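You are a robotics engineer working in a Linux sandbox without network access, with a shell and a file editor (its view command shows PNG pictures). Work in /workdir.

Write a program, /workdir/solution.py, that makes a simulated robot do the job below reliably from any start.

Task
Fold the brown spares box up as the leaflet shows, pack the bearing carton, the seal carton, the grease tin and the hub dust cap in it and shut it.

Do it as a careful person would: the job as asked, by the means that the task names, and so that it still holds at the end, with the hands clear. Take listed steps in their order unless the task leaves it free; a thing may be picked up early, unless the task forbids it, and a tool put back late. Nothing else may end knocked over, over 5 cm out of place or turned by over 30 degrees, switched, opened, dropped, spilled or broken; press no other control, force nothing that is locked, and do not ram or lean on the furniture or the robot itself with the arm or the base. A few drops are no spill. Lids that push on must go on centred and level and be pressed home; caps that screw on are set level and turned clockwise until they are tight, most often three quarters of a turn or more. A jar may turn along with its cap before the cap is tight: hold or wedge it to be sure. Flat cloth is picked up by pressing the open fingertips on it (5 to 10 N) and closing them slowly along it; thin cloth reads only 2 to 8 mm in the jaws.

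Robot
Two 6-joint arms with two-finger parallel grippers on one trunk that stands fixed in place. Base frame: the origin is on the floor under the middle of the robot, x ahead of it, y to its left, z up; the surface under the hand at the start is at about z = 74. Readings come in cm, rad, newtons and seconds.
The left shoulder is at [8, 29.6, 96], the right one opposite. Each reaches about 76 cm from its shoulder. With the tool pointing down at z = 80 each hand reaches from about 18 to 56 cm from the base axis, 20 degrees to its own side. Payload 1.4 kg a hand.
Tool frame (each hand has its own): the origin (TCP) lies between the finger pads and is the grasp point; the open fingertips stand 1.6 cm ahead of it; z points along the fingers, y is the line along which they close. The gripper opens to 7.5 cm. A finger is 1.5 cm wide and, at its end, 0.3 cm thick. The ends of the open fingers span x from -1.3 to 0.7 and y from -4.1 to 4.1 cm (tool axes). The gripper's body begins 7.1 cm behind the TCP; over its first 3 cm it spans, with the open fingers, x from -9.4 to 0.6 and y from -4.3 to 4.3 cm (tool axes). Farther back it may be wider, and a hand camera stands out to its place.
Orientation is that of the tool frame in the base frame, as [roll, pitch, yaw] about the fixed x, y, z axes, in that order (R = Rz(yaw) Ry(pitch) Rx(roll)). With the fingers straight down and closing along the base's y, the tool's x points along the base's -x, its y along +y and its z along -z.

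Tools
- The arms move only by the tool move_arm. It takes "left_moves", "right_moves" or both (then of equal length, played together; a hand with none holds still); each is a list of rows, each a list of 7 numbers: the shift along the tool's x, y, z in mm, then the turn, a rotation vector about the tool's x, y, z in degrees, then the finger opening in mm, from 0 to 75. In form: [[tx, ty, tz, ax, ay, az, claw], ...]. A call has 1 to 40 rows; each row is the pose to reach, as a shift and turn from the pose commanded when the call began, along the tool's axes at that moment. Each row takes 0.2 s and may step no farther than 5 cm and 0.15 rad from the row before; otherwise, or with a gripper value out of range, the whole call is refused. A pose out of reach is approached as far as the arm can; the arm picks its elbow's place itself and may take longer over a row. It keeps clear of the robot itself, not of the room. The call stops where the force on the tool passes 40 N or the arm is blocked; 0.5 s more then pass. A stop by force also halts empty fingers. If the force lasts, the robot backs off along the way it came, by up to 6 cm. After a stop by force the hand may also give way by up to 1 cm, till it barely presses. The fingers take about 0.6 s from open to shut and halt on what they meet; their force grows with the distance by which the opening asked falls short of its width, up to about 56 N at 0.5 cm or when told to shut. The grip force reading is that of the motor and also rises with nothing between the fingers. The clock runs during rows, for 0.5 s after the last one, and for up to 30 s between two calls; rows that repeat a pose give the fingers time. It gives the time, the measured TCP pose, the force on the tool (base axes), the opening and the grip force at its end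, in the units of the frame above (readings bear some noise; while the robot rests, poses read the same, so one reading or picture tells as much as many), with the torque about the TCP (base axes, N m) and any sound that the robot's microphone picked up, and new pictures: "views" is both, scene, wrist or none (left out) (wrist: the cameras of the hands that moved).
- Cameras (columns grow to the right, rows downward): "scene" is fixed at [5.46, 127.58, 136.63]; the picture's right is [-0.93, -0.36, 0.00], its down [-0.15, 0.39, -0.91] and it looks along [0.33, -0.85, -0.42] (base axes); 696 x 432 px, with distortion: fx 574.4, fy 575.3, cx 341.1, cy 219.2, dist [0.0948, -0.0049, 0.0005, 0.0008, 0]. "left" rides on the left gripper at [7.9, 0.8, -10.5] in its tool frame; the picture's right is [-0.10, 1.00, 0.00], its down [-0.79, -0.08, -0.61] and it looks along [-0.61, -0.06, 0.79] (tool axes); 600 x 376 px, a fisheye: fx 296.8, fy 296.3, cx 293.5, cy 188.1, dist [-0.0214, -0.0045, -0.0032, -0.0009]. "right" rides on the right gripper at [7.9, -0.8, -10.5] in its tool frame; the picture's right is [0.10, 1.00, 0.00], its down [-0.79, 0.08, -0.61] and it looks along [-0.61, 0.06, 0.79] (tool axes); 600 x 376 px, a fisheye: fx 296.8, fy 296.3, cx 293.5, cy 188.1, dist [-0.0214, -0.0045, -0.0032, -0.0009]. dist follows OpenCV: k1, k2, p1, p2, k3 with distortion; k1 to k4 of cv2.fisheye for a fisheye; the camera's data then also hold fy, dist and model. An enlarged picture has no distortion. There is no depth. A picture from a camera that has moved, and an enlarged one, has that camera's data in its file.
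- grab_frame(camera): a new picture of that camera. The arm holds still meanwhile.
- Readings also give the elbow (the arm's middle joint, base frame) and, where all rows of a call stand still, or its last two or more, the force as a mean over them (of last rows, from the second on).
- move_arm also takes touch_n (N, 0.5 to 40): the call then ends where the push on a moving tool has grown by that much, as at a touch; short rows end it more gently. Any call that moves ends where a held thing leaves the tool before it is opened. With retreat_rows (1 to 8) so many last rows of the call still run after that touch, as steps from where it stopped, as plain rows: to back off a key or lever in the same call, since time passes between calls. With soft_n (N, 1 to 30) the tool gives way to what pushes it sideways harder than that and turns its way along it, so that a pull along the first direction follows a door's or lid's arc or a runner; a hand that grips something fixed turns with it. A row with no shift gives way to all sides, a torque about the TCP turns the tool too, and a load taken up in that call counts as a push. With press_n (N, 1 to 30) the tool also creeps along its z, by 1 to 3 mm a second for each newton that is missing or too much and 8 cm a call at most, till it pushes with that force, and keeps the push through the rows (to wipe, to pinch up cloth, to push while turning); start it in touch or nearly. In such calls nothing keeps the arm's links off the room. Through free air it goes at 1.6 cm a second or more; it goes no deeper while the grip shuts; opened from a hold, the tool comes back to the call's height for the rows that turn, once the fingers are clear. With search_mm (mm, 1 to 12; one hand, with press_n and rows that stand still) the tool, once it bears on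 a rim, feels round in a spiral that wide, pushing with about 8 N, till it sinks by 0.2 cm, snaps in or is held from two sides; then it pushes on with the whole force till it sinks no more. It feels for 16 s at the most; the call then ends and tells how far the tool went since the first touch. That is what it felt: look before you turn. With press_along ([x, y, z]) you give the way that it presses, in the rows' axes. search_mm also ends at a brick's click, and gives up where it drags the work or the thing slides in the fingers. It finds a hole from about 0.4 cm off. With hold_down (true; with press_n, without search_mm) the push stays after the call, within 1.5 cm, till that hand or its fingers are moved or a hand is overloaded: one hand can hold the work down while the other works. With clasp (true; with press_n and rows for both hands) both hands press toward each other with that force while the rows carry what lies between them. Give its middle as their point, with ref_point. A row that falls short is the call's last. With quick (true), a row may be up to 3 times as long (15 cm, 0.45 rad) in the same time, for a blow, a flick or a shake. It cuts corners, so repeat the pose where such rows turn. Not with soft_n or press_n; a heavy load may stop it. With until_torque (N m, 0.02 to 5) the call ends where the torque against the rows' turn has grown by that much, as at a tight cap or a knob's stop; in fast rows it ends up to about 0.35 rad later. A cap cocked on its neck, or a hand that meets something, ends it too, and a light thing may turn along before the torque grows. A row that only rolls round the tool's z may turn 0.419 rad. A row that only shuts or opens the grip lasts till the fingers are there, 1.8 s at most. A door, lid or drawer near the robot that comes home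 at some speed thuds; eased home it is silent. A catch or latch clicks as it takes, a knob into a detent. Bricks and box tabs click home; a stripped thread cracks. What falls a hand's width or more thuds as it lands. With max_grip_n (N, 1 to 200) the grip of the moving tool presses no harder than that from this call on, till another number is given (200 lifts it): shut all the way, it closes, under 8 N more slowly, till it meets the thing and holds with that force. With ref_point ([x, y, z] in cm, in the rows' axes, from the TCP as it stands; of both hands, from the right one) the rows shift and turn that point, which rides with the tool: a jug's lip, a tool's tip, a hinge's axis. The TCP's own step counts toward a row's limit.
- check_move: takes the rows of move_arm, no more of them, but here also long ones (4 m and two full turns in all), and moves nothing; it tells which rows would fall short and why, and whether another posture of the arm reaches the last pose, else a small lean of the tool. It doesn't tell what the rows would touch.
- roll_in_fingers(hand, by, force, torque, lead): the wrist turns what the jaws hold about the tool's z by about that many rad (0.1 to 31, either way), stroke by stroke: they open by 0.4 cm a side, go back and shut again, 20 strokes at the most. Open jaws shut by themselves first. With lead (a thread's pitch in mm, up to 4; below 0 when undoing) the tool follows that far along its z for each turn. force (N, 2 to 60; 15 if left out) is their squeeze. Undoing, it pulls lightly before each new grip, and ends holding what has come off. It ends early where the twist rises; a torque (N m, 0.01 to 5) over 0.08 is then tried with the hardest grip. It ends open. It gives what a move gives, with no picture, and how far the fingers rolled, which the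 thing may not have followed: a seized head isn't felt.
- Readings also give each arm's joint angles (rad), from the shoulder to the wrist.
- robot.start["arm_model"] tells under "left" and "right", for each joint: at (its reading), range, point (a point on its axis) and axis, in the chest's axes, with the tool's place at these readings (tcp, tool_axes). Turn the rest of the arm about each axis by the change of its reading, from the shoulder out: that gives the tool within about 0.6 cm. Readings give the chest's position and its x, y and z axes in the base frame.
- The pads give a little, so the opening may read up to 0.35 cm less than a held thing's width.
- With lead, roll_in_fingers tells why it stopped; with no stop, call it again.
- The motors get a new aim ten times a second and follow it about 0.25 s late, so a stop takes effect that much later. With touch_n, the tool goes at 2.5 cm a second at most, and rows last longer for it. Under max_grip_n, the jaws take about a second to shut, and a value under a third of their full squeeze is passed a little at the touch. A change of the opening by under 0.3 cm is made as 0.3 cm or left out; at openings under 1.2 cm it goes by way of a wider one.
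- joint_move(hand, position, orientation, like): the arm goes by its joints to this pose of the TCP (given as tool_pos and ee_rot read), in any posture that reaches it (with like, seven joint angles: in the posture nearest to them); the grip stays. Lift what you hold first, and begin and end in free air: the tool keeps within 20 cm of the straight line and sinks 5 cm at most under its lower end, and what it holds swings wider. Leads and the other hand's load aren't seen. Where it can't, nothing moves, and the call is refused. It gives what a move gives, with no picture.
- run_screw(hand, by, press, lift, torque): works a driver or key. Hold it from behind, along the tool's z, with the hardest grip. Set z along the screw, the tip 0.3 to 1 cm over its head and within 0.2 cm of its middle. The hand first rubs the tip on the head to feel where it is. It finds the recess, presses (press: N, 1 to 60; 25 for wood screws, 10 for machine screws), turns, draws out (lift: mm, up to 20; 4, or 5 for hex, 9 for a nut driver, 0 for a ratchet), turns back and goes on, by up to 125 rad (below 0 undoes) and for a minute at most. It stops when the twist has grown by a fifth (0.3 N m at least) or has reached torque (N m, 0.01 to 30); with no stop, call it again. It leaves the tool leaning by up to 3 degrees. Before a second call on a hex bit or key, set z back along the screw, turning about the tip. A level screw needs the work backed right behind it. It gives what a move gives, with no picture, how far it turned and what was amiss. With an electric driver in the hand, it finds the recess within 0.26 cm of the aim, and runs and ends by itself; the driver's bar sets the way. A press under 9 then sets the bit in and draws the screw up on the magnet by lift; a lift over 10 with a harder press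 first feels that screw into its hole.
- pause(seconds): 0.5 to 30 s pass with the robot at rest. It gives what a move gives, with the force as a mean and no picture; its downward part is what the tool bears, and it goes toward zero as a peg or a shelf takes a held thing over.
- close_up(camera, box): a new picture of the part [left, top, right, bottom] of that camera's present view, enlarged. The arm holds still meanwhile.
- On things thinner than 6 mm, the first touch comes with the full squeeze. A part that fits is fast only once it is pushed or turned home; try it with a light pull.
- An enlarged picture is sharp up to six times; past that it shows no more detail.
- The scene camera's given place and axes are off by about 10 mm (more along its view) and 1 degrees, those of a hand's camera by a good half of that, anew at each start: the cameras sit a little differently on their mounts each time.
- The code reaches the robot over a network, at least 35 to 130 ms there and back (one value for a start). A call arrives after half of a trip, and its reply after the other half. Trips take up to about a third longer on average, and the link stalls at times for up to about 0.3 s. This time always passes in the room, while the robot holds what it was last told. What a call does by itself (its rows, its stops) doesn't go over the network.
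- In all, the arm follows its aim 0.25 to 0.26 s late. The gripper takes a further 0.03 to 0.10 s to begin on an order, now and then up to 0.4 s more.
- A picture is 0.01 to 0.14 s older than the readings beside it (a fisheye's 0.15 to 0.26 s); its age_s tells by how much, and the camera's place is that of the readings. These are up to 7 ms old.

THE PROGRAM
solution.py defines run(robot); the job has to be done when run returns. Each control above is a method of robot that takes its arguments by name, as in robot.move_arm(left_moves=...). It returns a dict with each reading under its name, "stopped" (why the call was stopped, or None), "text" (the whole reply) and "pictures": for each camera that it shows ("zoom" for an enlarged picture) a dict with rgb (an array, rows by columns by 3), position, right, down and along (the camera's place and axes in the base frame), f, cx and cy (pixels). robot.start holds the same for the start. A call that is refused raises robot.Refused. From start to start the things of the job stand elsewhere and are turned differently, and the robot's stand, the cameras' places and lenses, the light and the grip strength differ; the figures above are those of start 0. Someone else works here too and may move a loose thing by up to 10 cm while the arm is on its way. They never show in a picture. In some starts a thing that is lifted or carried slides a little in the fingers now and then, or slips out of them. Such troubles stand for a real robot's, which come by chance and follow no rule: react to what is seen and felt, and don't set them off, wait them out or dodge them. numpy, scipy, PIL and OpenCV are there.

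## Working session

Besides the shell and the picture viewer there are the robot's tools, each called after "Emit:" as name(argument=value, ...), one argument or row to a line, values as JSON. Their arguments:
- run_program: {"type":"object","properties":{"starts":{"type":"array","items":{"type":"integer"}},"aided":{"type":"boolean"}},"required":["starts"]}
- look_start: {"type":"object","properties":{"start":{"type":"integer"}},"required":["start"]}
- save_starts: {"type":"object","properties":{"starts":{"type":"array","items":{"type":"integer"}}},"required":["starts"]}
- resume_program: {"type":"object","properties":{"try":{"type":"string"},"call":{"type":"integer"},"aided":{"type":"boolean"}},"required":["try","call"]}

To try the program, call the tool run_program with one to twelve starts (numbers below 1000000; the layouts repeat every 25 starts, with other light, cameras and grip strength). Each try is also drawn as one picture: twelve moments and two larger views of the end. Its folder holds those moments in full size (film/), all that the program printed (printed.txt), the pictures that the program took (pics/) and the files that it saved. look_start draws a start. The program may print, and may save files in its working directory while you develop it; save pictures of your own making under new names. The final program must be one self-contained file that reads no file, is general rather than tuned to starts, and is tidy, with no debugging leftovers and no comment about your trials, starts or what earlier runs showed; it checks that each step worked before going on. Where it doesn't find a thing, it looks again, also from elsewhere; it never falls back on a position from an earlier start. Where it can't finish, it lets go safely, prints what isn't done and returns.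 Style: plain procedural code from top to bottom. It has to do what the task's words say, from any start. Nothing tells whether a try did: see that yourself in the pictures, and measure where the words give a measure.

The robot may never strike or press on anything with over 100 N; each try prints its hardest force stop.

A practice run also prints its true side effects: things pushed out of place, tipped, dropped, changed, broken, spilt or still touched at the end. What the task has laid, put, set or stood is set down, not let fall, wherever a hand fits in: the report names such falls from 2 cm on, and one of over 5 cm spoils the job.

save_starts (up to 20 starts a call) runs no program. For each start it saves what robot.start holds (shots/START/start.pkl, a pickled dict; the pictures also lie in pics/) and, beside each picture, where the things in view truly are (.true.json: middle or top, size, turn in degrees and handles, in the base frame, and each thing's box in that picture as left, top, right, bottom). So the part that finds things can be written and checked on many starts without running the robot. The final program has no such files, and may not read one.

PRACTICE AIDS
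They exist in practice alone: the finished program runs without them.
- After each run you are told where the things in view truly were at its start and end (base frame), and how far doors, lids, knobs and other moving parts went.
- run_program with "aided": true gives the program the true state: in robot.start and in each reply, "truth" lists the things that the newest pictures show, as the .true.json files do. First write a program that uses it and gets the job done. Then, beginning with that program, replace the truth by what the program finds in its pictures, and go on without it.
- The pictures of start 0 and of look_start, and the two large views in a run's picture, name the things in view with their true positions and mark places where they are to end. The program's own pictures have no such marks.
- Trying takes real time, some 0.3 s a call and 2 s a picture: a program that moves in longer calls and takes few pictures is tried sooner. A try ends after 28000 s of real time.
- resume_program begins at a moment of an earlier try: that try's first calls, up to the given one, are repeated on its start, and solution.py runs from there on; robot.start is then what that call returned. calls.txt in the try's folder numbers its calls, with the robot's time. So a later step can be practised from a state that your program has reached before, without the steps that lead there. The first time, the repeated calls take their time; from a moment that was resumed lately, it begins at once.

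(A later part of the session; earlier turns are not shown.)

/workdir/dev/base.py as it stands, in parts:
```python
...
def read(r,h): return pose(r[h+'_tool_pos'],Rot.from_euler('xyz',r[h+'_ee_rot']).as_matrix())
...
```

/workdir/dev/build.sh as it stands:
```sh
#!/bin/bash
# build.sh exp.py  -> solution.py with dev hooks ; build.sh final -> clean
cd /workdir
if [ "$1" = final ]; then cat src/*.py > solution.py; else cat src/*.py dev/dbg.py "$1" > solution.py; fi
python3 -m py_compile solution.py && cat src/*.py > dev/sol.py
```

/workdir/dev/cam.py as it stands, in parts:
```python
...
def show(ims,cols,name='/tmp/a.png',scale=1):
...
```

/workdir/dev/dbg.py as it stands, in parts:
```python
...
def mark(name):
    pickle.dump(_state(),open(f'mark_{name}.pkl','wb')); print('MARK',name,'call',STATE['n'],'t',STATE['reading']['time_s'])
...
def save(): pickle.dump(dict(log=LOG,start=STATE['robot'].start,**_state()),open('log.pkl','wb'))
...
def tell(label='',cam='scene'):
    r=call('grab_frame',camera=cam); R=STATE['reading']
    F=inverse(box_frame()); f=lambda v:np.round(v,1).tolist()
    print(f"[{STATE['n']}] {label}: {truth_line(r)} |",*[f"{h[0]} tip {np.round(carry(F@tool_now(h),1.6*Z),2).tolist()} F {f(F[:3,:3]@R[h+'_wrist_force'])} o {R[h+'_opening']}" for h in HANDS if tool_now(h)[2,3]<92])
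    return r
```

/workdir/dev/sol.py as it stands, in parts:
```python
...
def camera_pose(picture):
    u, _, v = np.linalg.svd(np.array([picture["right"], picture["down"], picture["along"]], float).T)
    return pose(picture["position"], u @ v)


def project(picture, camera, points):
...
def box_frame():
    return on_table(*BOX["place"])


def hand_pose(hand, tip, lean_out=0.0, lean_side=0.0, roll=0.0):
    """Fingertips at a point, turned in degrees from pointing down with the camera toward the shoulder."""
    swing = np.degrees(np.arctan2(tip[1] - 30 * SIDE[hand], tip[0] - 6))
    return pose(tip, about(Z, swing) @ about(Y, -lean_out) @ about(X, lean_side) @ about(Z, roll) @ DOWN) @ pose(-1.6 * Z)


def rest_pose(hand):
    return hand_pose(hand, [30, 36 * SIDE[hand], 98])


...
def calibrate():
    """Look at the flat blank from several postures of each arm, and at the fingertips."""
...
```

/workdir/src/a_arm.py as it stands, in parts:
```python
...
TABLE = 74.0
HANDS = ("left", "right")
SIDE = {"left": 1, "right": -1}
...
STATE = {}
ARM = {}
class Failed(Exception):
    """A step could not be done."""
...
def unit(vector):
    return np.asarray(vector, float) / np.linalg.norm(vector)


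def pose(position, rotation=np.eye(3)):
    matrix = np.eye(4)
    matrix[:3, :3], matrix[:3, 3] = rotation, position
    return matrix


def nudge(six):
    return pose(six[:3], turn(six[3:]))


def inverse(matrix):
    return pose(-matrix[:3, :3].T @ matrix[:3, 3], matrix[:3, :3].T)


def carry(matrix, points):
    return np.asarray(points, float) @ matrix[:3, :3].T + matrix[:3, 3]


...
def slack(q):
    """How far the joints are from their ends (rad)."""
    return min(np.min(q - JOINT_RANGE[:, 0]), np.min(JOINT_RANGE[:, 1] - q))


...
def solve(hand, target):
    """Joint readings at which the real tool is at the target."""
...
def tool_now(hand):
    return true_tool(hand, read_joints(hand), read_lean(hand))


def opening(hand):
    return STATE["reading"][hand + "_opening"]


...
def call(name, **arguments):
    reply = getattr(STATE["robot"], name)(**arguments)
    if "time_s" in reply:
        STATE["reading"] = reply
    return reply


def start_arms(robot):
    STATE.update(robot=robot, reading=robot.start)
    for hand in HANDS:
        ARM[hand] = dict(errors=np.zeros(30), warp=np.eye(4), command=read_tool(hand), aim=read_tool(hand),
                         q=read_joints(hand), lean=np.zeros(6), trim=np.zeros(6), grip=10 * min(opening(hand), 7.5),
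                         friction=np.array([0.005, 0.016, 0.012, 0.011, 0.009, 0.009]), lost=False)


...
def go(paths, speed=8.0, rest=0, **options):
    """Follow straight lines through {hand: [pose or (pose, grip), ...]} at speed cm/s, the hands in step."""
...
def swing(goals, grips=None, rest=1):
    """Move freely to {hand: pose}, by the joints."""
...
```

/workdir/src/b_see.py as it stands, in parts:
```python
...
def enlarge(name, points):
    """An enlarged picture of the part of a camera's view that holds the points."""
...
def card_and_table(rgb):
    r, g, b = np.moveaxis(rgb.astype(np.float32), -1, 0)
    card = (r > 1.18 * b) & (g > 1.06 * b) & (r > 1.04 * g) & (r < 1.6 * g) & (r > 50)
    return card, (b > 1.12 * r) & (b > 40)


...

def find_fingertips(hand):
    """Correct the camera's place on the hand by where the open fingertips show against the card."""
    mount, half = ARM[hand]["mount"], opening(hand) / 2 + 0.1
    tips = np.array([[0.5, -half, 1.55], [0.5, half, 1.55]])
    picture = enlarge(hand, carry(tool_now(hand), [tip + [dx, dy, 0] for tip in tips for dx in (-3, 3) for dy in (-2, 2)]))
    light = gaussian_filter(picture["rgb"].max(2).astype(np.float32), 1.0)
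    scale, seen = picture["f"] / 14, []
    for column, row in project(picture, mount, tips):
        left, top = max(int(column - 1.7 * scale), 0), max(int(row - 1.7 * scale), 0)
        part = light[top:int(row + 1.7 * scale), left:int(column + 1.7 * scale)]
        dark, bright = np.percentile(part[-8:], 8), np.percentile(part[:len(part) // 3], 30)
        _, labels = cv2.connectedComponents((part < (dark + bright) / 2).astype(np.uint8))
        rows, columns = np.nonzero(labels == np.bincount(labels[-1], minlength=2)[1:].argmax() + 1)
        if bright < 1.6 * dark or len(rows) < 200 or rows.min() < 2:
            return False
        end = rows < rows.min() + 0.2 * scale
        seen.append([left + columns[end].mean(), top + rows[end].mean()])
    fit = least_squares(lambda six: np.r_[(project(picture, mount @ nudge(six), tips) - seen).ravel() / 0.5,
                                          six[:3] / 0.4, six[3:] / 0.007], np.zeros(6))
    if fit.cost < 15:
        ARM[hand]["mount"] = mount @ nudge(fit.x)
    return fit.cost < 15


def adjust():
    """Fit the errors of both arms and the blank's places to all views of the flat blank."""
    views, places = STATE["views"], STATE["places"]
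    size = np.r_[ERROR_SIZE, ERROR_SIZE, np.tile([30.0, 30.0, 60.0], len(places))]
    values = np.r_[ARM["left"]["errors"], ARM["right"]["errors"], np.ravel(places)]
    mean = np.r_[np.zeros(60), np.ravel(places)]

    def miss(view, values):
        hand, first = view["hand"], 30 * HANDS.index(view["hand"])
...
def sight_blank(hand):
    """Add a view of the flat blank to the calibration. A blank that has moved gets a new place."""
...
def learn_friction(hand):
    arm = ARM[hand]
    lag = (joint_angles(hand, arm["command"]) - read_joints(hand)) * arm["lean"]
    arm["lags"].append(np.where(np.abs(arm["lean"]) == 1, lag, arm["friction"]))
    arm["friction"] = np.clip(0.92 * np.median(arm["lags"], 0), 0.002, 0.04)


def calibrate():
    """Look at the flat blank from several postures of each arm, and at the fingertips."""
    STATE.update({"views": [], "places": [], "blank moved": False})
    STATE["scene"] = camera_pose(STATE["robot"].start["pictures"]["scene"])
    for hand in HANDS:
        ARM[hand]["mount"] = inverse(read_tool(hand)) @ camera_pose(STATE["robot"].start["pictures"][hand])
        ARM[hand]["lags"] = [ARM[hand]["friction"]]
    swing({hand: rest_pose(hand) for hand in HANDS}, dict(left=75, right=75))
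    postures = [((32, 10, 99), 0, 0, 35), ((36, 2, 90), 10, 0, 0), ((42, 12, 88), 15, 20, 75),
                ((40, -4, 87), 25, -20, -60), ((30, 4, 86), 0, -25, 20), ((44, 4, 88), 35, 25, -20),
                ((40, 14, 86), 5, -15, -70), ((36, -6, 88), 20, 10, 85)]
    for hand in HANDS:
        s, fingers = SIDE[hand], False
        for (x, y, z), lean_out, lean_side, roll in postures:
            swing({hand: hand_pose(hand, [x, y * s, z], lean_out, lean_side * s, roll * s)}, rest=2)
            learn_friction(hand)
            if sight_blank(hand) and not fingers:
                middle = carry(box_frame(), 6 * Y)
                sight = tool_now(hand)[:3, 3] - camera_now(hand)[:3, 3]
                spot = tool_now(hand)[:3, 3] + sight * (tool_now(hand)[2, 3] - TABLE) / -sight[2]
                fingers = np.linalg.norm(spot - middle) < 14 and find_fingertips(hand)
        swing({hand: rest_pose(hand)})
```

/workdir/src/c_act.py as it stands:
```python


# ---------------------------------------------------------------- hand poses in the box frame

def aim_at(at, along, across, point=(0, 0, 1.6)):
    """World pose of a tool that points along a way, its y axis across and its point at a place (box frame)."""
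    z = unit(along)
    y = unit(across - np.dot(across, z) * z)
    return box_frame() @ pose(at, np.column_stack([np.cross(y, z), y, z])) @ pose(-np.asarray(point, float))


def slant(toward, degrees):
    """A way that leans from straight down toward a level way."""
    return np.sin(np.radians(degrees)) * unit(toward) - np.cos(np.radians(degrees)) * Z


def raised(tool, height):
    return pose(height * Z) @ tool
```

```bash
cd /workdir; head -12 runs/010_start8/printed.txt | cut -c1-260; cd dev; python3 -c "
from sol import *
from cam import show
import pickle
ims=[]
for s in (0,21):
  p=pickle.load(open(f'../shots/{s}/start.pkl','rb'))['pictures']['scene']
  im=(255*(p['rgb']/255.)**.6).astype(np.uint8); im=cv2.resize(im,None,fx=1.5,fy=1.5)
  C=camera_pose(p)
  for x in (10,15,20):
    uv=project(p,C,[[x,y,88] for y in (-45,-30,0,30,45)])*1.5
    cv2.polylines(im,[uv.astype(np.int32)],False,(255,255,0))
  uv=project(p,C,[[20,y,74] for y in (-45,-30,0,30,45)])*1.5
  cv2.polylines(im,[uv.astype(np.int32)],False,(255,0,0))
  ims.append(im[150:,300:])
show(ims,2)
"
```

```text
[ 0.60317358  0.88382671  1.51647756  0.40907277  1.29870259 -0.81108804]
[ 0.69459193  0.34176178  2.58988338 -0.21372247  1.85309725  2.0854474 ]
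the left hand is at the end of its reach [ 0.7   0.22  2.58 -0.08  1.86  2.09]
the left hand is at the end of its reach [ 0.71  0.28  2.6  -0.15  1.86  2.1 ]
the left hand is at the end of its reach [ 0.71  0.29  2.6  -0.17  1.86  2.1 ]
the left hand is at the end of its reach [ 0.71  0.31  2.6  -0.19  1.86  2.1 ]
the left hand is at the end of its reach [ 0.71  0.32  2.6  -0.21  1.86  2.1 ]
[44] down: box [44.7, 5.0, 74.1] yaw 176.0 tilt 0 | l tip [12.67, -3.19, 2.05] F [0.0, -1.9, 7.9] o 7.5 r tip [-1.0, 5.35, 0.83] F [1.9, 2.9, 8.6] o 0.0
the left hand is at the end of its reach [ 0.7   0.33  2.59 -0.2   1.85  2.09]
[46] near: box [44.7, 5.0, 74.1] yaw 176.0 tilt 0 | l tip [12.51, -3.22, 1.87] F [13.0, -6.2, 18.1] o 7.5 r tip [-1.01, 5.35, 0.83] F [2.3, 2.7, 8.5] o 0.0
[48] push: box [44.7, 5.0, 74.1] yaw 176.0 tilt 0 | l tip [12.4, -3.19, 1.74] F [14.5, -6.7, 21.3] o 7.5 r tip [-1.01, 5.34, 0.82] F [2.9, 2.2, 9.0] o 0.0
[50] 13,0.8: box [44.7, 5.0, 74.1] yaw 176.0 tilt 0 | l tip [12.35, -3.16, 1.8] F [6.7, -2.6, 4.9] o 7.5 r tip [-1.02, 5.34, 0.82] F [2.8, 3.5, 10.2] o 0.0
```

View /tmp/a.png

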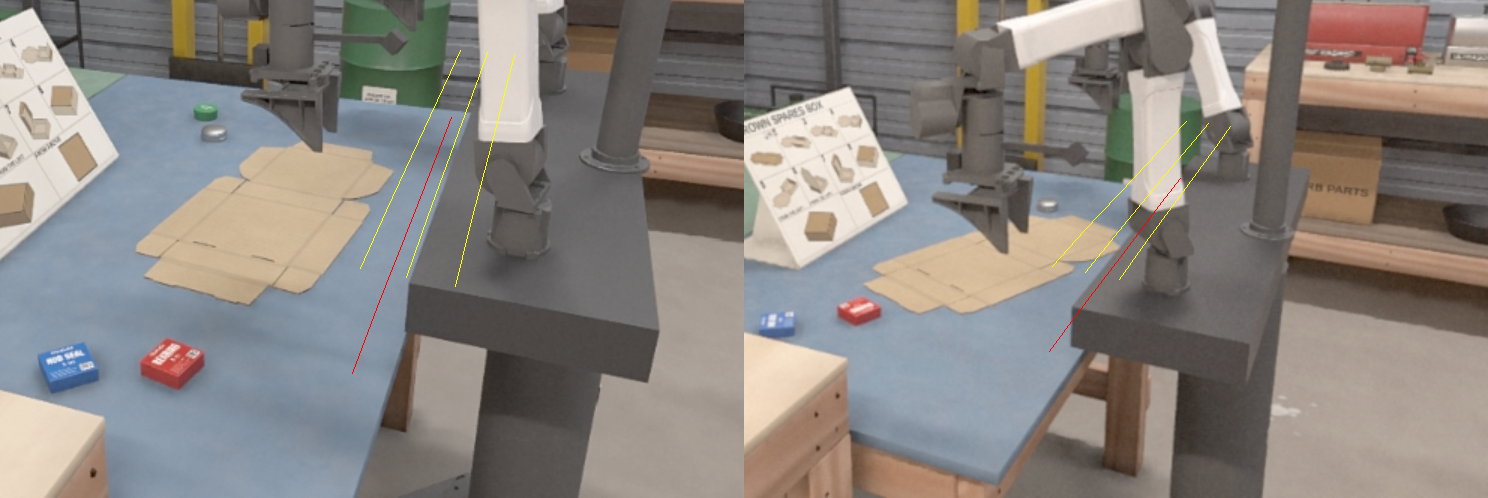

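```bash
cd /workdir
python3 - <<'E'
s=open('dev/dbg.py').read()
s+='''
import builtins
_out=open('out.txt','w')
def print(*a,**k):
    builtins.print(*a,file=_out,flush=True)
'''
open('dev/dbg.py','w').write(s)
E
cat > dev/e1.py <<'E'
def run(robot):
    start_arms(robot)
    try:
        _f=find_fingertips
        def ff(h):
            m=ARM[h]['mount']; STATE['m0'+h]=m
            g=ARM[h]['grip']
            for gg in (25,50,75):
                go({h:[(ARM[h]['aim'],gg)]},rest=3); ARM[h]['mount']=m
                ok=_f(h); print('tips',h,opening(h),ok,(ARM[h]['mount']-m)[:3,3].round(2))
            return ok
        globals()['find_fingertips']=ff
        calibrate()
        print(np.round(STATE['places'],2),max(v['miss'] for v in STATE['views']))
        mark('cal')
        for h in HANDS:
            o=[]
            for (x,y,lo,ls,ro) in ((-3,0,10,0,0),(4,4,20,0,80),(3,-5,15,20,-60)):
                c=carry(box_frame(),[x,y,0])
                P=lambda z:hand_pose(h,c+z*Z,lo,ls*SIDE[h],ro*SIDE[h])
                if slack(solve(h,P(0)))<0.1 or slack(solve(h,P(5)))<0.05: continue
                swing({h:P(5)},{h:0})
                go({h:[P(1.5)]}); go({h:[P(-0.1)]},speed=2,rest=2)
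                low=min(carry(tool_now(h),[a,b,1.6])[2] for a in (-.5,.6) for b in (-.15,.15))
                o.append((round(low-74.3,2),STATE['reading'][h+'_wrist_force'][2]))
                go({h:[P(6)]})
            print(h,np.array(o).tolist())
            swing({h:rest_pose(h)})
    finally: save()
E
dev/build.sh dev/e1.py
```

```text
(no output)
```

Emit:
run_program(
  starts=[18,13,22],
  aided=true,
)

```text
start 18: the program ran to its end; ended at 170 s after 91 calls; force stops 0; side effects: none; picture: runs/011_start18/film.png
truly, at the start (base frame, cm): brown spares box middle [43.2, 3.3, 74.1], turned -156.0 degrees; bearing carton middle [46.3, 28.2, 75.0], turned -147.0 degrees; brown spares box inside top [43.3, 3.1, 74.3], turned -156.0 degrees; seal carton middle [27.5, 27.8, 74.9], turned 154.0 degrees; grease tin middle [67.8, -38.0, 75.1], turned -42.0 degrees; hub dust cap middle [40.0, -37.7, 75.1], turned 105.0 degrees; brown spares box right front ear middle [28.1, 9.3, 74.1], turned to -0.0 degrees (shut 90.0, open 0.0); brown spares box right back ear middle [37.8, -12.1, 74.1], turned to 0.0 degrees (shut 90.0, open 0.0); brown spares box front wall middle [38.4, 14.0, 74.1], turned to -0.0 degrees (shut 90.0, open 0.0); brown spares box wall top middle [37.2, 16.8, 74.1], turned to -0.0 degrees (shut 90.0, open 0.0); brown spares box inner wall middle [35.9, 19.4, 74.1], turned to -0.0 degrees (shut 90.0, open 0.0); brown spares box right side middle [32.9, -1.4, 74.1], turned to 0.0 degrees (shut 90.0, open 0.0); brown spares box right lid wing middle [43.5, -22.4, 74.1], turned to 0.0 degrees (shut 90.0, open 0.0); brown spares box back wall middle [48.1, -7.5, 74.1], turned to -0.0 degrees (shut 90.0, open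 0.0); brown spares box left front ear middle [48.7, 18.6, 74.1], turned to -0.0 degrees (shut 90.0, open 0.0); brown spares box lid middle [52.8, -17.8, 74.1], turned to 0.0 degrees (shut 90.0, open 0.0)
truly, at the end (base frame, cm): brown spares box middle [43.3, 3.1, 74.1], turned -156.0 degrees; bearing carton middle [46.3, 28.2, 75.0], turned -147.0 degrees; brown spares box inside top [43.4, 3.0, 74.3], turned -156.0 degrees; seal carton middle [27.5, 27.8, 74.9], turned 154.0 degrees; grease tin middle [67.8, -38.0, 75.1], turned -42.0 degrees; hub dust cap middle [40.0, -37.7, 75.1], turned 105.0 degrees; brown spares box inner wall middle [36.0, 19.3, 74.2], turned to -0.0 degrees (shut 90.0, open 0.0); brown spares box wall top middle [37.2, 16.7, 74.2], turned to -0.0 degrees (shut 90.0, open 0.0); brown spares box right lid wing middle [43.6, -22.5, 74.2], turned to 0.0 degrees (shut 90.0, open 0.0); brown spares box front wall middle [38.4, 13.9, 74.2], turned to 0.0 degrees (shut 90.0, open 0.0); brown spares box left front ear middle [48.8, 18.5, 74.2], turned to 0.0 degrees (shut 90.0, open 0.0); brown spares box right front ear middle [28.2, 9.2, 74.2], turned to 0.0 degrees (shut 90.0, open 0.0); brown spares box right back ear middle [37.8, -12.2, 74.2], turned to 0.0 degrees (shut 90.0, open 0.0); brown spares box lid flap middle [57.3, -27.8, 74.1], turned to 0.0 degrees (shut 90.0, open 0.0); brown spares box lid middle [52.8, -17.9, 74.1], turned to 0.0 degrees (shut 90.0, open 0.0); brown spares box back wall middle [48.2, -7.6, 74.1], turned to -0.0 degrees (shut 90.0, open 0.0)
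truly, parts that move: brown spares box right front ear turns from 90 (shut) to 0 (open) degrees: -0 at the start, -0 to -0 on the way, 0 at the end; brown spares box right back ear turns from 90 (shut) to 0 (open) degrees: 0 at the start, 0 to 0 on the way, 0 at the end; brown spares box front wall turns from 90 (shut) to 0 (open) degrees: -0 at the start, -0 to -0 on the way, 0 at the end; brown spares box wall top turns from 90 (shut) to 0 (open) degrees: -0 at the start, -0 to -0 on the way, -0 at the end; brown spares box inner wall turns from 90 (shut) to 0 (open) degrees: -0 at the start, -0 to -0 on the way, -0 at the end; brown spares box right side turns from 90 (shut) to 0 (open) degrees: 0 at the start, 0 to 0 on the way, 0 at the end; brown spares box right lid wing turns from 90 (shut) to 0 (open) degrees: 0 at the start, 0 to 0 on the way, 0 at the end; brown spares box back wall turns from 90 (shut) to 0 (open) degrees: -0 at the start, -0 to -0 on the way, -0 at the end

start 13: the program ran to its end; ended at 145 s after 69 calls; force stops 0; side effects: none; picture: runs/011_start13/film.png
truly, at the start (base frame, cm): brown spares box middle [37.8, -10.6, 74.1], turned -32.0 degrees; bearing carton middle [35.9, 19.7, 75.0], turned -155.0 degrees; brown spares box inside top [37.9, -10.5, 74.3], turned -32.0 degrees; seal carton middle [36.1, 29.4, 74.9], turned 132.0 degrees; grease tin middle [64.6, -38.7, 75.1], turned 145.0 degrees; hub dust cap middle [61.4, -56.7, 75.1], turned 11.0 degrees; brown spares box left back ear middle [34.4, 5.3, 74.1], turned to 0.0 degrees (shut 90.0, open 0.0); brown spares box left side middle [28.2, -4.7, 74.1], turned to 0.0 degrees (shut 90.0, open 0.0); brown spares box left lid wing middle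 [41.4, 14.7, 74.1], turned to 0.0 degrees (shut 90.0, open 0.0); brown spares box back wall middle [44.0, -0.6, 74.1], turned to -0.0 degrees (shut 90.0, open 0.0); brown spares box left front ear middle [22.0, -14.7, 74.1], turned to -0.0 degrees (shut 90.0, open 0.0); brown spares box lid middle [50.0, 9.0, 74.1], turned to 0.0 degrees (shut 90.0, open 0.0); brown spares box front wall middle [31.5, -20.7, 74.1], turned to -0.0 degrees (shut 90.0, open 0.0); brown spares box wall top middle [29.9, -23.2, 74.1], turned to -0.0 degrees (shut 90.0, open 0.0); brown spares box right back ear middle [53.6, -6.6, 74.1], turned to 0.0 degrees (shut 90.0, open 0.0); brown spares box right side middle [47.4, -16.6, 74.1], turned to 0.0 degrees (shut 90.0, open 0.0)
truly, at the end (base frame, cm): brown spares box middle [38.0, -10.6, 74.1], turned -32.0 degrees; bearing carton middle [35.9, 19.7, 75.0], turned -155.0 degrees; brown spares box inside top [38.0, -10.4, 74.3], turned -32.0 degrees; seal carton middle [36.1, 29.4, 74.9], turned 132.0 degrees; grease tin middle [64.6, -38.7, 75.1], turned 145.0 degrees; hub dust cap middle [61.4, -56.7, 75.1], turned 11.0 degrees; brown spares box inner wall middle [28.6, -25.7, 74.2], turned to -0.0 degrees (shut 90.0, open 0.0); brown spares box wall top middle [30.2, -23.2, 74.2], turned to -0.0 degrees (shut 90.0, open 0.0); brown spares box right front ear middle [41.4, -26.5, 74.2], turned to 0.0 degrees (shut 90.0, open 0.0); brown spares box front wall middle [31.7, -20.7, 74.2], turned to 0.0 degrees (shut 90.0, open 0.0); brown spares box left front ear middle [22.2, -14.6, 74.2], turned to 0.0 degrees (shut 90.0, open 0.0); brown spares box left lid wing middle [41.5, 14.8, 74.1], turned to 0.0 degrees (shut 90.0, open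 0.0); brown spares box right side middle [47.6, -16.5, 74.2], turned to 0.0 degrees (shut 90.0, open 0.0); brown spares box left back ear middle [34.5, 5.3, 74.2], turned to 0.0 degrees (shut 90.0, open 0.0); brown spares box lid flap middle [55.8, 18.3, 74.1], turned to -0.0 degrees (shut 90.0, open 0.0); brown spares box left side middle [28.3, -4.6, 74.2], turned to 0.0 degrees (shut 90.0, open 0.0)
truly, parts that move: brown spares box left back ear turns from 90 (shut) to 0 (open) degrees: 0 at the start, 0 to 0 on the way, 0 at the end; brown spares box left side turns from 90 (shut) to 0 (open) degrees: 0 at the start, 0 to 0 on the way, 0 at the end; brown spares box left lid wing turns from 90 (shut) to 0 (open) degrees: 0 at the start, 0 to 0 on the way, 0 at the end; brown spares box back wall turns from 90 (shut) to 0 (open) degrees: -0 at the start, -0 to -0 on the way, 0 at the end; brown spares box left front ear turns from 90 (shut) to 0 (open) degrees: -0 at the start, -0 to -0 on the way, 0 at the end; brown spares box lid turns from 90 (shut) to 0 (open) degrees: 0 at the start, 0 to 0 on the way, -0 at the end; brown spares box front wall turns from 90 (shut) to 0 (open) degrees: -0 at the start, -0 to -0 on the way, 0 at the end; brown spares box wall top turns from 90 (shut) to 0 (open) degrees: -0 at the start, -0 to -0 on the way, -0 at the end

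start 22: the program ran to its end; ended at 165 s after 79 calls; force stops 0; side effects: none; picture: runs/011_start22/film.png
truly, at the start (base frame, cm): brown spares box middle [41.0, -0.3, 74.1], turned -143.0 degrees; bearing carton middle [69.1, 28.5, 75.0], turned -96.0 degrees; brown spares box inside top [41.1, -0.4, 74.3], turned -143.0 degrees; seal carton middle [59.9, 40.7, 74.9], turned -153.0 degrees; grease tin middle [64.7, -42.8, 75.1], turned 173.0 degrees; hub dust cap middle [39.7, -35.1, 75.1], turned -38.0 degrees; brown spares box right side middle [32.0, -7.2, 74.1], turned to 0.0 degrees (shut 90.0, open 0.0); brown spares box right back ear middle [39.2, -16.5, 74.1], turned to 0.0 degrees (shut 90.0, open 0.0); brown spares box right front ear middle [24.9, 2.2, 74.1], turned to -0.0 degrees (shut 90.0, open 0.0); brown spares box back wall middle [48.2, -9.7, 74.1], turned to -0.0 degrees (shut 90.0, open 0.0); brown spares box right lid wing middle [47.1, -25.2, 74.1], turned to 0.0 degrees (shut 90.0, open 0.0); brown spares box front wall middle [33.8, 9.1, 74.1], turned to -0.0 degrees (shut 90.0, open 0.0); brown spares box wall top middle [32.0, 11.5, 74.1], turned to -0.0 degrees (shut 90.0, open 0.0); brown spares box lid middle [55.1, -18.6, 74.1], turned to 0.0 degrees (shut 90.0, open 0.0); brown spares box inner wall middle [30.2, 13.8, 74.1], turned to -0.0 degrees (shut 90.0, open 0.0); brown spares box left side middle [50.0, 6.6, 74.1], turned to 0.0 degrees (shut 90.0, open 0.0)
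truly, at the end (base frame, cm): brown spares box middle [41.1, -0.2, 74.1], turned -143.0 degrees; bearing carton middle [69.1, 28.5, 75.0], turned -96.0 degrees; brown spares box inside top [41.2, -0.4, 74.3], turned -143.0 degrees; seal carton middle [59.9, 40.7, 74.9], turned -153.0 degrees; grease tin middle [64.7, -42.8, 75.1], turned 173.0 degrees; hub dust cap middle [39.7, -35.1, 75.1], turned -38.0 degrees; brown spares box right lid wing middle [47.2, -25.1, 74.2], turned to 0.0 degrees (shut 90.0, open 0.0); brown spares box right back ear middle [39.3, -16.4, 74.2], turned to 0.0 degrees (shut 90.0, open 0.0); brown spares box inner wall middle [30.3, 13.9, 74.2], turned to -0.0 degrees (shut 90.0, open 0.0); brown spares box left front ear middle [42.9, 16.0, 74.2], turned to 0.0 degrees (shut 90.0, open 0.0); brown spares box wall top middle [32.1, 11.5, 74.2], turned to -0.0 degrees (shut 90.0, open 0.0); brown spares box front wall middle [33.9, 9.2, 74.2], turned to 0.0 degrees (shut 90.0, open 0.0); brown spares box right side middle [32.1, -7.1, 74.2], turned to 0.0 degrees (shut 90.0, open 0.0); brown spares box lid middle [55.2, -18.6, 74.2], turned to -0.0 degrees (shut 90.0, open 0.0); brown spares box back wall middle [48.3, -9.6, 74.2], turned to 0.0 degrees (shut 90.0, open 0.0); brown spares box lid flap middle [61.8, -27.2, 74.1], turned to 0.0 degrees (shut 90.0, open 0.0)
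truly, parts that move: brown spares box right side turns from 90 (shut) to 0 (open) degrees: 0 at the start, 0 to 0 on the way, 0 at the end; brown spares box right back ear turns from 90 (shut) to 0 (open) degrees: 0 at the start, 0 to 0 on the way, 0 at the end; brown spares box right front ear turns from 90 (shut) to 0 (open) degrees: -0 at the start, -0 to -0 on the way, 0 at the end; brown spares box back wall turns from 90 (shut) to 0 (open) degrees: -0 at the start, -0 to -0 on the way, 0 at the end; brown spares box right lid wing turns from 90 (shut) to 0 (open) degrees: 0 at the start, 0 to 0 on the way, 0 at the end; brown spares box front wall turns from 90 (shut) to 0 (open) degrees: -0 at the start, -0 to -0 on the way, 0 at the end; brown spares box wall top turns from 90 (shut) to 0 (open) degrees: -0 at the start, -0 to -0 on the way, -0 at the end; brown spares box lid turns from 90 (shut) to 0 (open) degrees: 0 at the start, 0 to 0 on the way, -0 at the end
```

```bash
cd /workdir; for d in $(ls -d runs/* | tail -3); do echo $d; cat $d/out.txt; done
```

```text
runs/011_start13
tips left 2.52 True [-0.67 -0.27  1.2 ]
tips left 5.01 True [-0.54 -0.26  0.99]
tips left 7.5 True [-0.46 -0.26  0.86]
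tips right 2.52 True [-0.45 -0.27  1.17]
tips right 5.01 True [-0.31 -0.29  0.98]
tips right 7.5 True [-0.26 -0.3   0.88]
[[ 37.94 -10.58 -31.68]] 1.501369853636051
MARK cal call 47 t 93.6
left [[0.31, 5.2], [0.22, 4.6]]
right [[0.24, 8.0], [0.2, 7.9], [0.3, 10.4]]
runs/011_start18
tips left 2.5 True [-0.1   0.34  0.52]
tips left 5.0 False [0. 0. 0.]
tips left 7.5 True [0.1  0.36 0.21]
tips right 2.48 False [0. 0. 0.]
tips right 4.97 False [0. 0. 0.]
tips right 7.47 False [0. 0. 0.]
tips right 2.48 False [0. 0. 0.]
tips right 4.97 False [0. 0. 0.]
tips right 7.47 False [0. 0. 0.]
tips right 2.5 False [0. 0. 0.]
tips right 5.0 False [0. 0. 0.]
tips right 7.5 False [0. 0. 0.]
tips right 2.5 False [0. 0. 0.]
tips right 5.0 False [0. 0. 0.]
tips right 7.5 False [0. 0. 0.]
[[  42.64    3.5  -156.03]] 1.4610443341343793
MARK cal call 65 t 108.1
left [[0.24, 4.7], [0.22, 6.4], [0.38, 7.4]]
right [[-0.53, 2.2], [-0.6, 3.8], [-0.34, 2.6]]
runs/011_start22
tips left 2.55 True [-0.12 -0.    0.34]
tips left 5.03 True [-0.14  0.04  0.38]
tips left 7.51 False [0. 0. 0.]
tips left 2.52 True [-0.16 -0.01  0.41]
tips left 5.03 True [0.02 0.02 0.14]
tips left 7.51 True [0.07 0.02 0.04]
tips right 2.48 True [-0.4  -0.4   0.73]
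tips right 4.96 True [-0.26 -0.43  0.53]
tips right 7.48 True [-0.16 -0.44  0.41]
[[  40.45   -0.25 -142.3 ]] 1.5742446264806838
MARK cal call 53 t 99.3
left [[0.29, 5.7], [0.3, 6.3], [0.44, 7.4]]
right [[0.36, 5.8], [0.3, 9.1], [0.38, 7.7]]
```

```bash
cd /workdir/dev; python3 -c "
from sol import *
from cam import show
import pickle
ims=[]
for r,idx in (('011_start18',(1,5,8)),('011_start22',(2,)),('011_start13',(2,5))):
  L=pickle.load(open(f'../runs/{r}/log.pkl','rb'))
  Zs=[e['r']['pictures']['zoom']['rgb'] for e in L['log'] if e['name']=='close_up']
  ims+=[Zs[i] for i in idx]
show(ims,3,scale=.6)
"
```

```text
(no output)
```

View /tmp/a.png

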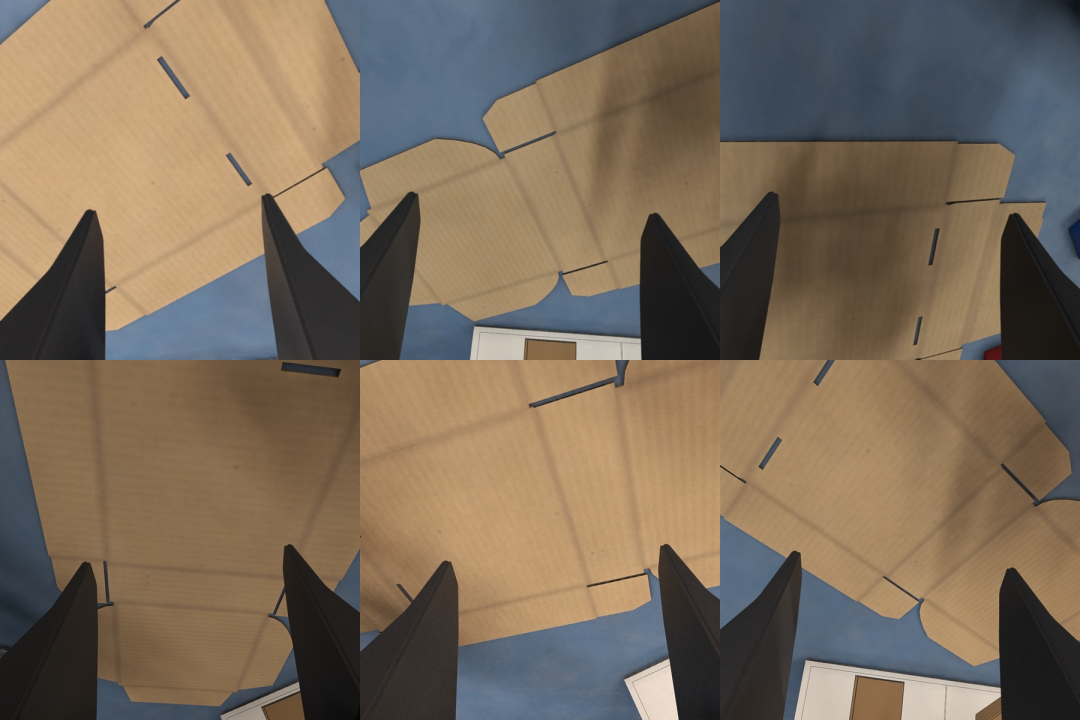

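```bash
cd /workdir; python3 - <<'E'
s=open('src/b_see.py').read()
a=s.index('def find_fingertips'); b=s.index('def adjust')
s=s[:a]+'''def find_fingertips(hand):
    """Correct the camera's place on the hand by where the open fingertips show against the card."""
    mount, half = ARM[hand]["mount"], opening(hand) / 2 + 0.156
    tips = np.array([[0.55, -half, 1.43], [0.55, half, 1.43]])
    picture = enlarge(hand, carry(tool_now(hand), [tip + [dx, dy, 0] for tip in tips for dx in (-3, 3) for dy in (-2, 2)]))
    red = gaussian_filter(picture["rgb"][..., 0].astype(np.float32), 1.0)
    scale, seen = picture["f"] / 14, []
    card = card_and_table(cv2.blur(picture["rgb"], (5, 5)))[0]
    _, labels = cv2.connectedComponents(cv2.morphologyEx((~card).astype(np.uint8), cv2.MORPH_OPEN, np.ones((7, 7))))
    for column, row in project(picture, mount, tips):
        left, top = max(int(column - 2.2 * scale), 0), max(int(row - 2.2 * scale), 0)
        part = labels[top:int(row + 2.2 * scale), left:int(column + 2.2 * scale)]
        rows, columns = np.nonzero(part == np.bincount(part[-1], minlength=2)[1:].argmax() + 1)
        if len(rows) < 200 or rows.min() < 0.4 * scale:
            return False
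        left, top = left + int(columns[rows.argmin()] - 0.4 * scale), top + int(rows.min() - 0.3 * scale)
        part = red[top:top + int(0.9 * scale), max(left, 0):left + int(0.9 * scale)]
        dark, bright = np.percentile(part, 5), np.median(part[:int(0.2 * scale)])
        rows, columns = np.nonzero(part < (dark + bright) / 2)
        if bright < 1.4 * dark or left < 0 or rows.min() < 2:
            return False
        end = rows < rows.min() + 0.2 * scale
        seen.append([left + columns[end].mean(), top + rows[end].mean()])
    fit = least_squares(lambda six: np.r_[(project(picture, mount @ nudge(six), tips) - seen).ravel() / 0.5,
                                          six[:3] / 0.8, six[3:] / 0.008], np.zeros(6))
    if fit.cost < 15:
        ARM[hand]["mount"] = mount @ nudge(fit.x)
        ARM[hand]["errors"][12:15] -= (ARM[hand]["mount"] - mount)[:3, 3]
    return fit.cost < 15


'''+s[b:]
a=s.index('        s, fingers = SIDE[hand], False')
s=s[:a]+'''        s = SIDE[hand]
        for (x, y, z), lean_out, lean_side, roll in postures:
            swing({hand: hand_pose(hand, [x, y * s, z], lean_out, lean_side * s, roll * s)}, rest=2)
            learn_friction(hand)
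            sight_blank(hand)
        if sum(view["hand"] == hand for view in STATE["views"]) < 5:
            raise Failed("the flat box was not found")
        for y in (1, 23, 4, 20):
            spot = carry(box_frame(), y * Y)
            away = spot - [6, 30 * s, TABLE]
            lean_out = np.clip(3 * (np.linalg.norm(away) - 42), 0, 45)
            tip = spot + 5 * (np.cos(np.radians(lean_out + 30)) * Z - np.sin(np.radians(lean_out + 30)) * unit(away))
            goal = hand_pose(hand, tip + 1.5 * Z, lean_out)
            if slack(solve(hand, goal)) > 0.03:
                swing({hand: raised(goal, 4)})
                go({hand: [goal]}, rest=2)
                found = find_fingertips(hand)
                sight_blank(hand)
                go({hand: [raised(goal, 5)]})
                if found:
                    break
        else:
            raise Failed(f"the {hand} fingertips were not seen")
        swing({hand: rest_pose(hand)})
'''
s=s.replace('''        ARM[hand]["errors"][12:15] -= (ARM[hand]["mount"] - mount)[:3, 3]
''','''        for view in STATE["views"]:
            view["age"] = 0
        adjust()
''')
open('src/b_see.py','w').write(s)
s=open('src/c_act.py').read()
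a=s.index('def aim_at'); b=s.index('def slant')
s=s[:a]+'''def aim_at(at, along, camera, point=(0, 0, 1.6)):
    """Pose of a tool that points along a way, its camera to one side and its point at a place (all box frame)."""
    z = unit(along)
    x = unit(camera - np.dot(camera, z) * z)
    return box_frame() @ pose(at, np.column_stack([x, np.cross(z, x), z])) @ pose(-np.asarray(point, float))


'''+s[b:]
open('src/c_act.py','w').write(s)
E
cat > dev/e2.py <<'E'
def run(robot):
    start_arms(robot)
    try:
        calibrate(); mark('cal')
        print([(ARM[h]['mount'])[:3,3].round(2) for h in HANDS],max(v['miss'] for v in STATE['views']))
        H=lambda z:aim_at([1,6,z],slant([-.3,-1,0],25),np.array([0,1.,0]))
        print(solve('right',H(0)))
        swing({'right':H(6)},{'right':0}); go({'right':[H(1)]}); go({'right':[H(-0.8)]},speed=3)
        # camera toward -Y (box); tool y = z cross x
        P=lambda x,z,t=10:aim_at([x,-4,z],slant(-X,t),-Y,(0,-3.85,1.6))
        print(solve('left',P(15,0)), carry(inverse(box_frame())@P(15,0),[0,3.85,1.6]))
        swing({'left':P(14.6,5)},{'left':75}); go({'left':[P(14.5,1.2)]}); mark('pre'); go({'left':[P(14.5,0.0)]},speed=2,rest=1)
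        tell('down')
        go({'left':[P(13.3,0.1)]},speed=2,rest=1); tell('push')
        for x,z in ((13.2,0.7),(13,1.6),(12,2.5),(10.5,3.5),(8.8,4.0)):
            go({'left':[P(x,z)]},speed=2,rest=1); tell(f'{x},{z}')
        go({'left':[P(13,4)]},speed=3,rest=1); tell('back')
        call('pause',seconds=10); tell('later')
        for x,z in ((8,4),(7,4),(6,3.2)):
            go({'left':[P(x,z)]},speed=3,rest=1); tell(f'{x},{z}')
            go({'left':[P(12,4)]},speed=5,rest=1); tell('back')
        call('pause',seconds=20); tell('later')
    finally: save()
E
dev/build.sh dev/e2.py
```

```text
(no output)
```

Emit:
run_program(
  starts=[8],
  aided=true,
)

```text
start 8: the program ran to its end; ended at 157 s after 82 calls; force stops 0; side effects: kit box is still touched; picture: runs/012_start8/film.png
truly, at the start (base frame, cm): brown spares box middle [44.7, 5.0, 74.1], turned 176.0 degrees; bearing carton middle [57.9, 33.8, 75.0], turned -130.0 degrees; brown spares box inside top [44.7, 4.8, 74.3], turned 176.0 degrees; seal carton middle [35.3, 32.0, 74.9], turned -110.0 degrees; grease tin middle [41.4, -41.4, 75.1], turned 3.0 degrees; hub dust cap middle [50.4, -45.9, 75.1], turned -155.0 degrees; brown spares box right back ear middle [32.5, -5.9, 74.1], turned to 0.0 degrees (shut 90.0, open 0.0); brown spares box right lid wing middle [32.7, -17.7, 74.1], turned to 0.0 degrees (shut 90.0, open 0.0); brown spares box back wall middle [43.8, -6.8, 74.1], turned to -0.0 degrees (shut 90.0, open 0.0); brown spares box lid middle [43.0, -18.1, 74.1], turned to 0.0 degrees (shut 90.0, open 0.0); brown spares box right side middle [33.4, 5.8, 74.1], turned to 0.0 degrees (shut 90.0, open 0.0); brown spares box lid flap middle [42.2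, -28.9, 74.1], turned to 0.0 degrees (shut 90.0, open 0.0); brown spares box left lid wing middle [53.2, -19.2, 74.1], turned to 0.0 degrees (shut 90.0, open 0.0); brown spares box left back ear middle [55.1, -7.6, 74.1], turned to 0.0 degrees (shut 90.0, open 0.0); brown spares box right front ear middle [34.3, 17.5, 74.1], turned to -0.0 degrees (shut 90.0, open 0.0); brown spares box left side middle [56.0, 4.1, 74.1], turned to 0.0 degrees (shut 90.0, open 0.0)
truly, at the end (base frame, cm): brown spares box middle [44.7, 5.0, 74.1], turned 176.0 degrees; bearing carton middle [57.9, 33.8, 75.0], turned -130.0 degrees; brown spares box inside top [44.7, 4.8, 74.3], turned 176.0 degrees; seal carton middle [35.3, 32.0, 74.9], turned -110.0 degrees; grease tin middle [41.4, -41.4, 75.1], turned 3.0 degrees; hub dust cap middle [50.4, -45.9, 75.1], turned -155.0 degrees; brown spares box back wall middle [43.9, -6.8, 74.1], turned to 0.0 degrees (shut 90.0, open 0.0); brown spares box right front ear middle [34.3, 17.6, 74.2], turned to -0.0 degrees (shut 90.0, open 0.0); brown spares box right side middle [33.4, 5.8, 74.2], turned to 0.0 degrees (shut 90.0, open 0.0); brown spares box right back ear middle [32.6, -5.9, 74.2], turned to 0.0 degrees (shut 90.0, open 0.0); brown spares box left back ear middle [55.1, -7.5, 74.2], turned to 0.0 degrees (shut 90.0, open 0.0); brown spares box front wall middle [45.6, 16.8, 74.2], turned to -0.0 degrees (shut 90.0, open 0.0); brown spares box left side middle [56.0, 4.2, 74.2], turned to 0.0 degrees (shut 90.0, open 0.0); brown spares box wall top middle [45.8, 19.8, 74.2], turned to -0.0 degrees (shut 90.0, open 0.0); brown spares box lid middle [43.0, -18.1, 74.2], turned to -0.0 degrees (shut 90.0, open 0.0); brown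 spares box inner wall middle [46.0, 22.7, 74.2], turned to -0.0 degrees (shut 90.0, open 0.0)
truly, parts that move: brown spares box right back ear turns from 90 (shut) to 0 (open) degrees: 0 at the start, 0 to 0 on the way, 0 at the end; brown spares box right lid wing turns from 90 (shut) to 0 (open) degrees: 0 at the start, 0 to 0 on the way, 0 at the end; brown spares box back wall turns from 90 (shut) to 0 (open) degrees: -0 at the start, -0 to -0 on the way, 0 at the end; brown spares box lid turns from 90 (shut) to 0 (open) degrees: 0 at the start, 0 to 0 on the way, -0 at the end; brown spares box right side turns from 90 (shut) to 0 (open) degrees: 0 at the start, 0 to 0 on the way, 0 at the end; brown spares box lid flap turns from 90 (shut) to 0 (open) degrees: 0 at the start, 0 to 0 on the way, 0 at the end; brown spares box left lid wing turns from 90 (shut) to 0 (open) degrees: 0 at the start, 0 to 0 on the way, 0 at the end; brown spares box left back ear turns from 90 (shut) to 0 (open) degrees: 0 at the start, 0 to 0 on the way, 0 at the end
```

```bash
cd /workdir; cat > dev/o <<'E'
#!/bin/bash
for d in $(ls -dt /workdir/runs/* | head -${1:-1} | tac); do echo $d; cut -c1-250 $d/out.txt; done
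E
chmod +x dev/o; dev/o
```

```text
/workdir/runs/012_start8
MARK cal call 45 t 99.8
[array([ 8.15,  1.17, -9.45]), array([  8.39,  -0.28, -10.53])] 1.5072105349653075
[ 0.62217848  0.80840761  1.65244438  0.3433173   1.3040437  -0.84484076]
[ 0.78440821  0.57905483  2.03336475  0.42419114  1.68564377 -0.91138754] [ 7.4169803  -4.          1.33709097]
a move was cut short: ['left hand out of reach, approached as far as the arm can: row 21 (row 21: the arm would meet the other arm; short by 1.3 cm and 0.07 rad)']
a move was cut short: ['left hand out of reach, approached as far as the arm can: row 1 (row 1: the arm would meet the other arm; short by 1.8 cm and 0.052 rad)']
MARK pre call 50 t 112.2
a move was cut short: ['left hand out of reach, approached as far as the arm can: row 1 (row 1: the arm would meet the other arm; short by 1.2 cm and 0.035 rad)']
[52] down: box [44.7, 5.0, 74.1] yaw 176.0 tilt 0 | l tip [10.19, -6.38, 6.74] F [-0.9, 0.2, 3.4] o 7.5 r tip [1.03, 5.93, 0.52] F [1.2, 2.9, 10.8] o 0.0
a move was cut short: ['left hand out of reach, approached as far as the arm can: row 1 (row 1: the arm would meet the other arm; short by 1.2 cm and 0.017 rad)']
[54] push: box [44.7, 5.0, 74.1] yaw 176.0 tilt 0 | l tip [10.19, -6.38, 6.74] F [-0.6, -0.2, 3.0] o 7.5 r tip [1.03, 5.93, 0.52] F [2.0, 3.1, 11.7] o 0.0
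a move was cut short: ['left hand out of reach, approached as far as the arm can: row 1 (row 1: the arm would meet the other arm; short by 1.2 cm and 0.035 rad)']
[56] 13.2,0.7: box [44.7, 5.0, 74.1] yaw 176.0 tilt 0 | l tip [10.18, -6.39, 6.73] F [-1.1, -0.3, 3.9] o 7.5 r tip [1.03, 5.93, 0.52] F [2.0, 3.1, 11.2] o 0.0
a move was cut short: ['left hand out of reach, approached as far as the arm can: row 1 (row 1: the arm would meet the other arm; short by 0.9 cm and 0.017 rad)']
[58] 13,1.6: box [44.7, 5.0, 74.1] yaw 176.0 tilt 0 | l tip [10.18, -6.39, 6.73] F [-0.3, 0.4, 2.4] o 7.5 r tip [1.03, 5.93, 0.52] F [2.4, 3.3, 10.7] o 0.0
a move was cut short: ['left hand out of reach, approached as far as the arm can: row 1 (row 1: the arm would meet the other arm; short by 1.0 cm and 0.017 rad)']
[60] 12,2.5: box [44.7, 5.0, 74.1] yaw 176.0 tilt 0 | l tip [10.18, -6.39, 6.72] F [-0.6, 0.6, 3.2] o 7.5 r tip [1.03, 5.93, 0.52] F [3.2, 3.4, 11.4] o 0.0
a move was cut short: ['left hand out of reach, approached as far as the arm can: row 1 (row 1: the arm would meet the other arm; short by 1.0 cm and 0.017 rad)']
[62] 10.5,3.5: box [44.7, 5.0, 74.1] yaw 176.0 tilt 0 | l tip [10.17, -6.39, 6.72] F [-0.7, -0.3, 3.6] o 7.5 r tip [1.02, 5.93, 0.52] F [1.9, 3.2, 11.1] o 0.0
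a move was cut short: ['left hand out of reach, approached as far as the arm can: row 1 (row 1: the arm would meet the other arm; short by 1.1 cm and 0.017 rad)']
[64] 8.8,4.0: box [44.7, 5.0, 74.1] yaw 176.0 tilt 0 | l tip [10.17, -6.4, 6.72] F [-0.7, 0.3, 4.0] o 7.5 r tip [1.02, 5.93, 0.52] F [1.9, 2.8, 11.7] o 0.0
a move was cut short: ['left hand out of reach, approached as far as the arm can: row 1 (row 1: the arm would meet the other arm; short by 1.4 cm and 0.052 rad)']
[66] back: box [44.7, 5.0, 74.1] yaw 176.0 tilt 0 | l tip [10.17, -6.4, 6.71] F [-0.5, 0.5, 3.9] o 7.5 r tip [1.02, 5.93, 0.52] F [1.9, 2.7, 11.6] o 0.0
[68] later: box [44.7, 5.0, 74.1] yaw 176.0 tilt 0 | l tip [10.14, -6.42, 6.69] F [0.1, -1.5, 2.2] o 7.5 r tip [1.01, 5.92, 0.52] F [1.2, 2.5, 10.8] o 0.0
a move was cut short: ['left hand out of reach, approached as far as the arm can: row 1 (row 1: the arm would meet the other arm; short by 1.1 cm and 0.017 rad)']
[70] 8,4: box [44.7, 5.0, 74.1] yaw 176.0 tilt 0 | l tip [10.15, -6.43, 6.69] F [-0.9, 0.0, 2.9] o 7.5 r tip [1.01, 5.92, 0.52] F [1.4, 2.7, 11.2] o 0.0
a move was cut short: ['left hand out of reach, approached as far as the arm can: row 1 (row 1: the arm would meet the other arm; short by 1.8 cm and 0.052 rad)']
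[72] back: box [44.7, 5.0, 74.1] yaw 176.0 tilt 0 | l tip [10.15, -6.43, 6.68] F [-0.9, -0.8, 3.3] o 7.5 r tip [1.01, 5.92, 0.52] F [2.6, 3.4, 11.0] o 0.0
a move was cut short: ['left hand out of reach, approached as far as the arm can: row 1 (row 1: the arm would meet the other arm; short by 1.0 cm and 0.017 rad)']
[74] 7,4: box [44.7, 5.0, 74.1] yaw 176.0 tilt 0 | l tip [10.15, -6.43, 6.68] F [0.0, -0.1, 2.4] o 7.5 r tip [1.01, 5.92, 0.52] F [2.1, 3.4, 11.3] o 0.0
a move was cut short: ['left hand out of reach, approached as far as the arm can: row 1 (row 1: the arm would meet the other arm; short by 1.8 cm and 0.052 rad)']
[76] back: box [44.7, 5.0, 74.1] yaw 176.0 tilt 0 | l tip [10.15, -6.43, 6.68] F [0.8, -0.9, 2.6] o 7.5 r tip [1.01, 5.92, 0.52] F [0.3, 3.2, 11.6] o 0.0
a move was cut short: ['left hand out of reach, approached as far as the arm can: row 1 (row 1: the arm would meet the other arm; short by 1.2 cm and 0.017 rad)']
[78] 6,3.2: box [44.7, 5.0, 74.1] yaw 176.0 tilt 0 | l tip [10.14, -6.43, 6.67] F [-0.6, -0.0, 2.5] o 7.5 r tip [1.01, 5.92, 0.52] F [2.0, 2.5, 11.5] o 0.0
a move was cut short: ['left hand out of reach, approached as far as the arm can: row 1 (row 1: the arm would meet the other arm; short by 1.8 cm and 0.052 rad)']
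[80] back: box [44.7, 5.0, 74.1] yaw 176.0 tilt 0 | l tip [10.14, -6.43, 6.67] F [0.2, -1.2, 3.6] o 7.5 r tip [1.01, 5.92, 0.52] F [2.0, 3.1, 12.3] o 0.0
[82] later: box [44.7, 5.0, 74.1] yaw 176.0 tilt 0 | l tip [10.18, -6.48, 6.61] F [-0.1, -0.9, 2.3] o 7.5 r tip [1.0, 5.91, 0.53] F [2.0, 3.3, 9.9] o 0.0
```

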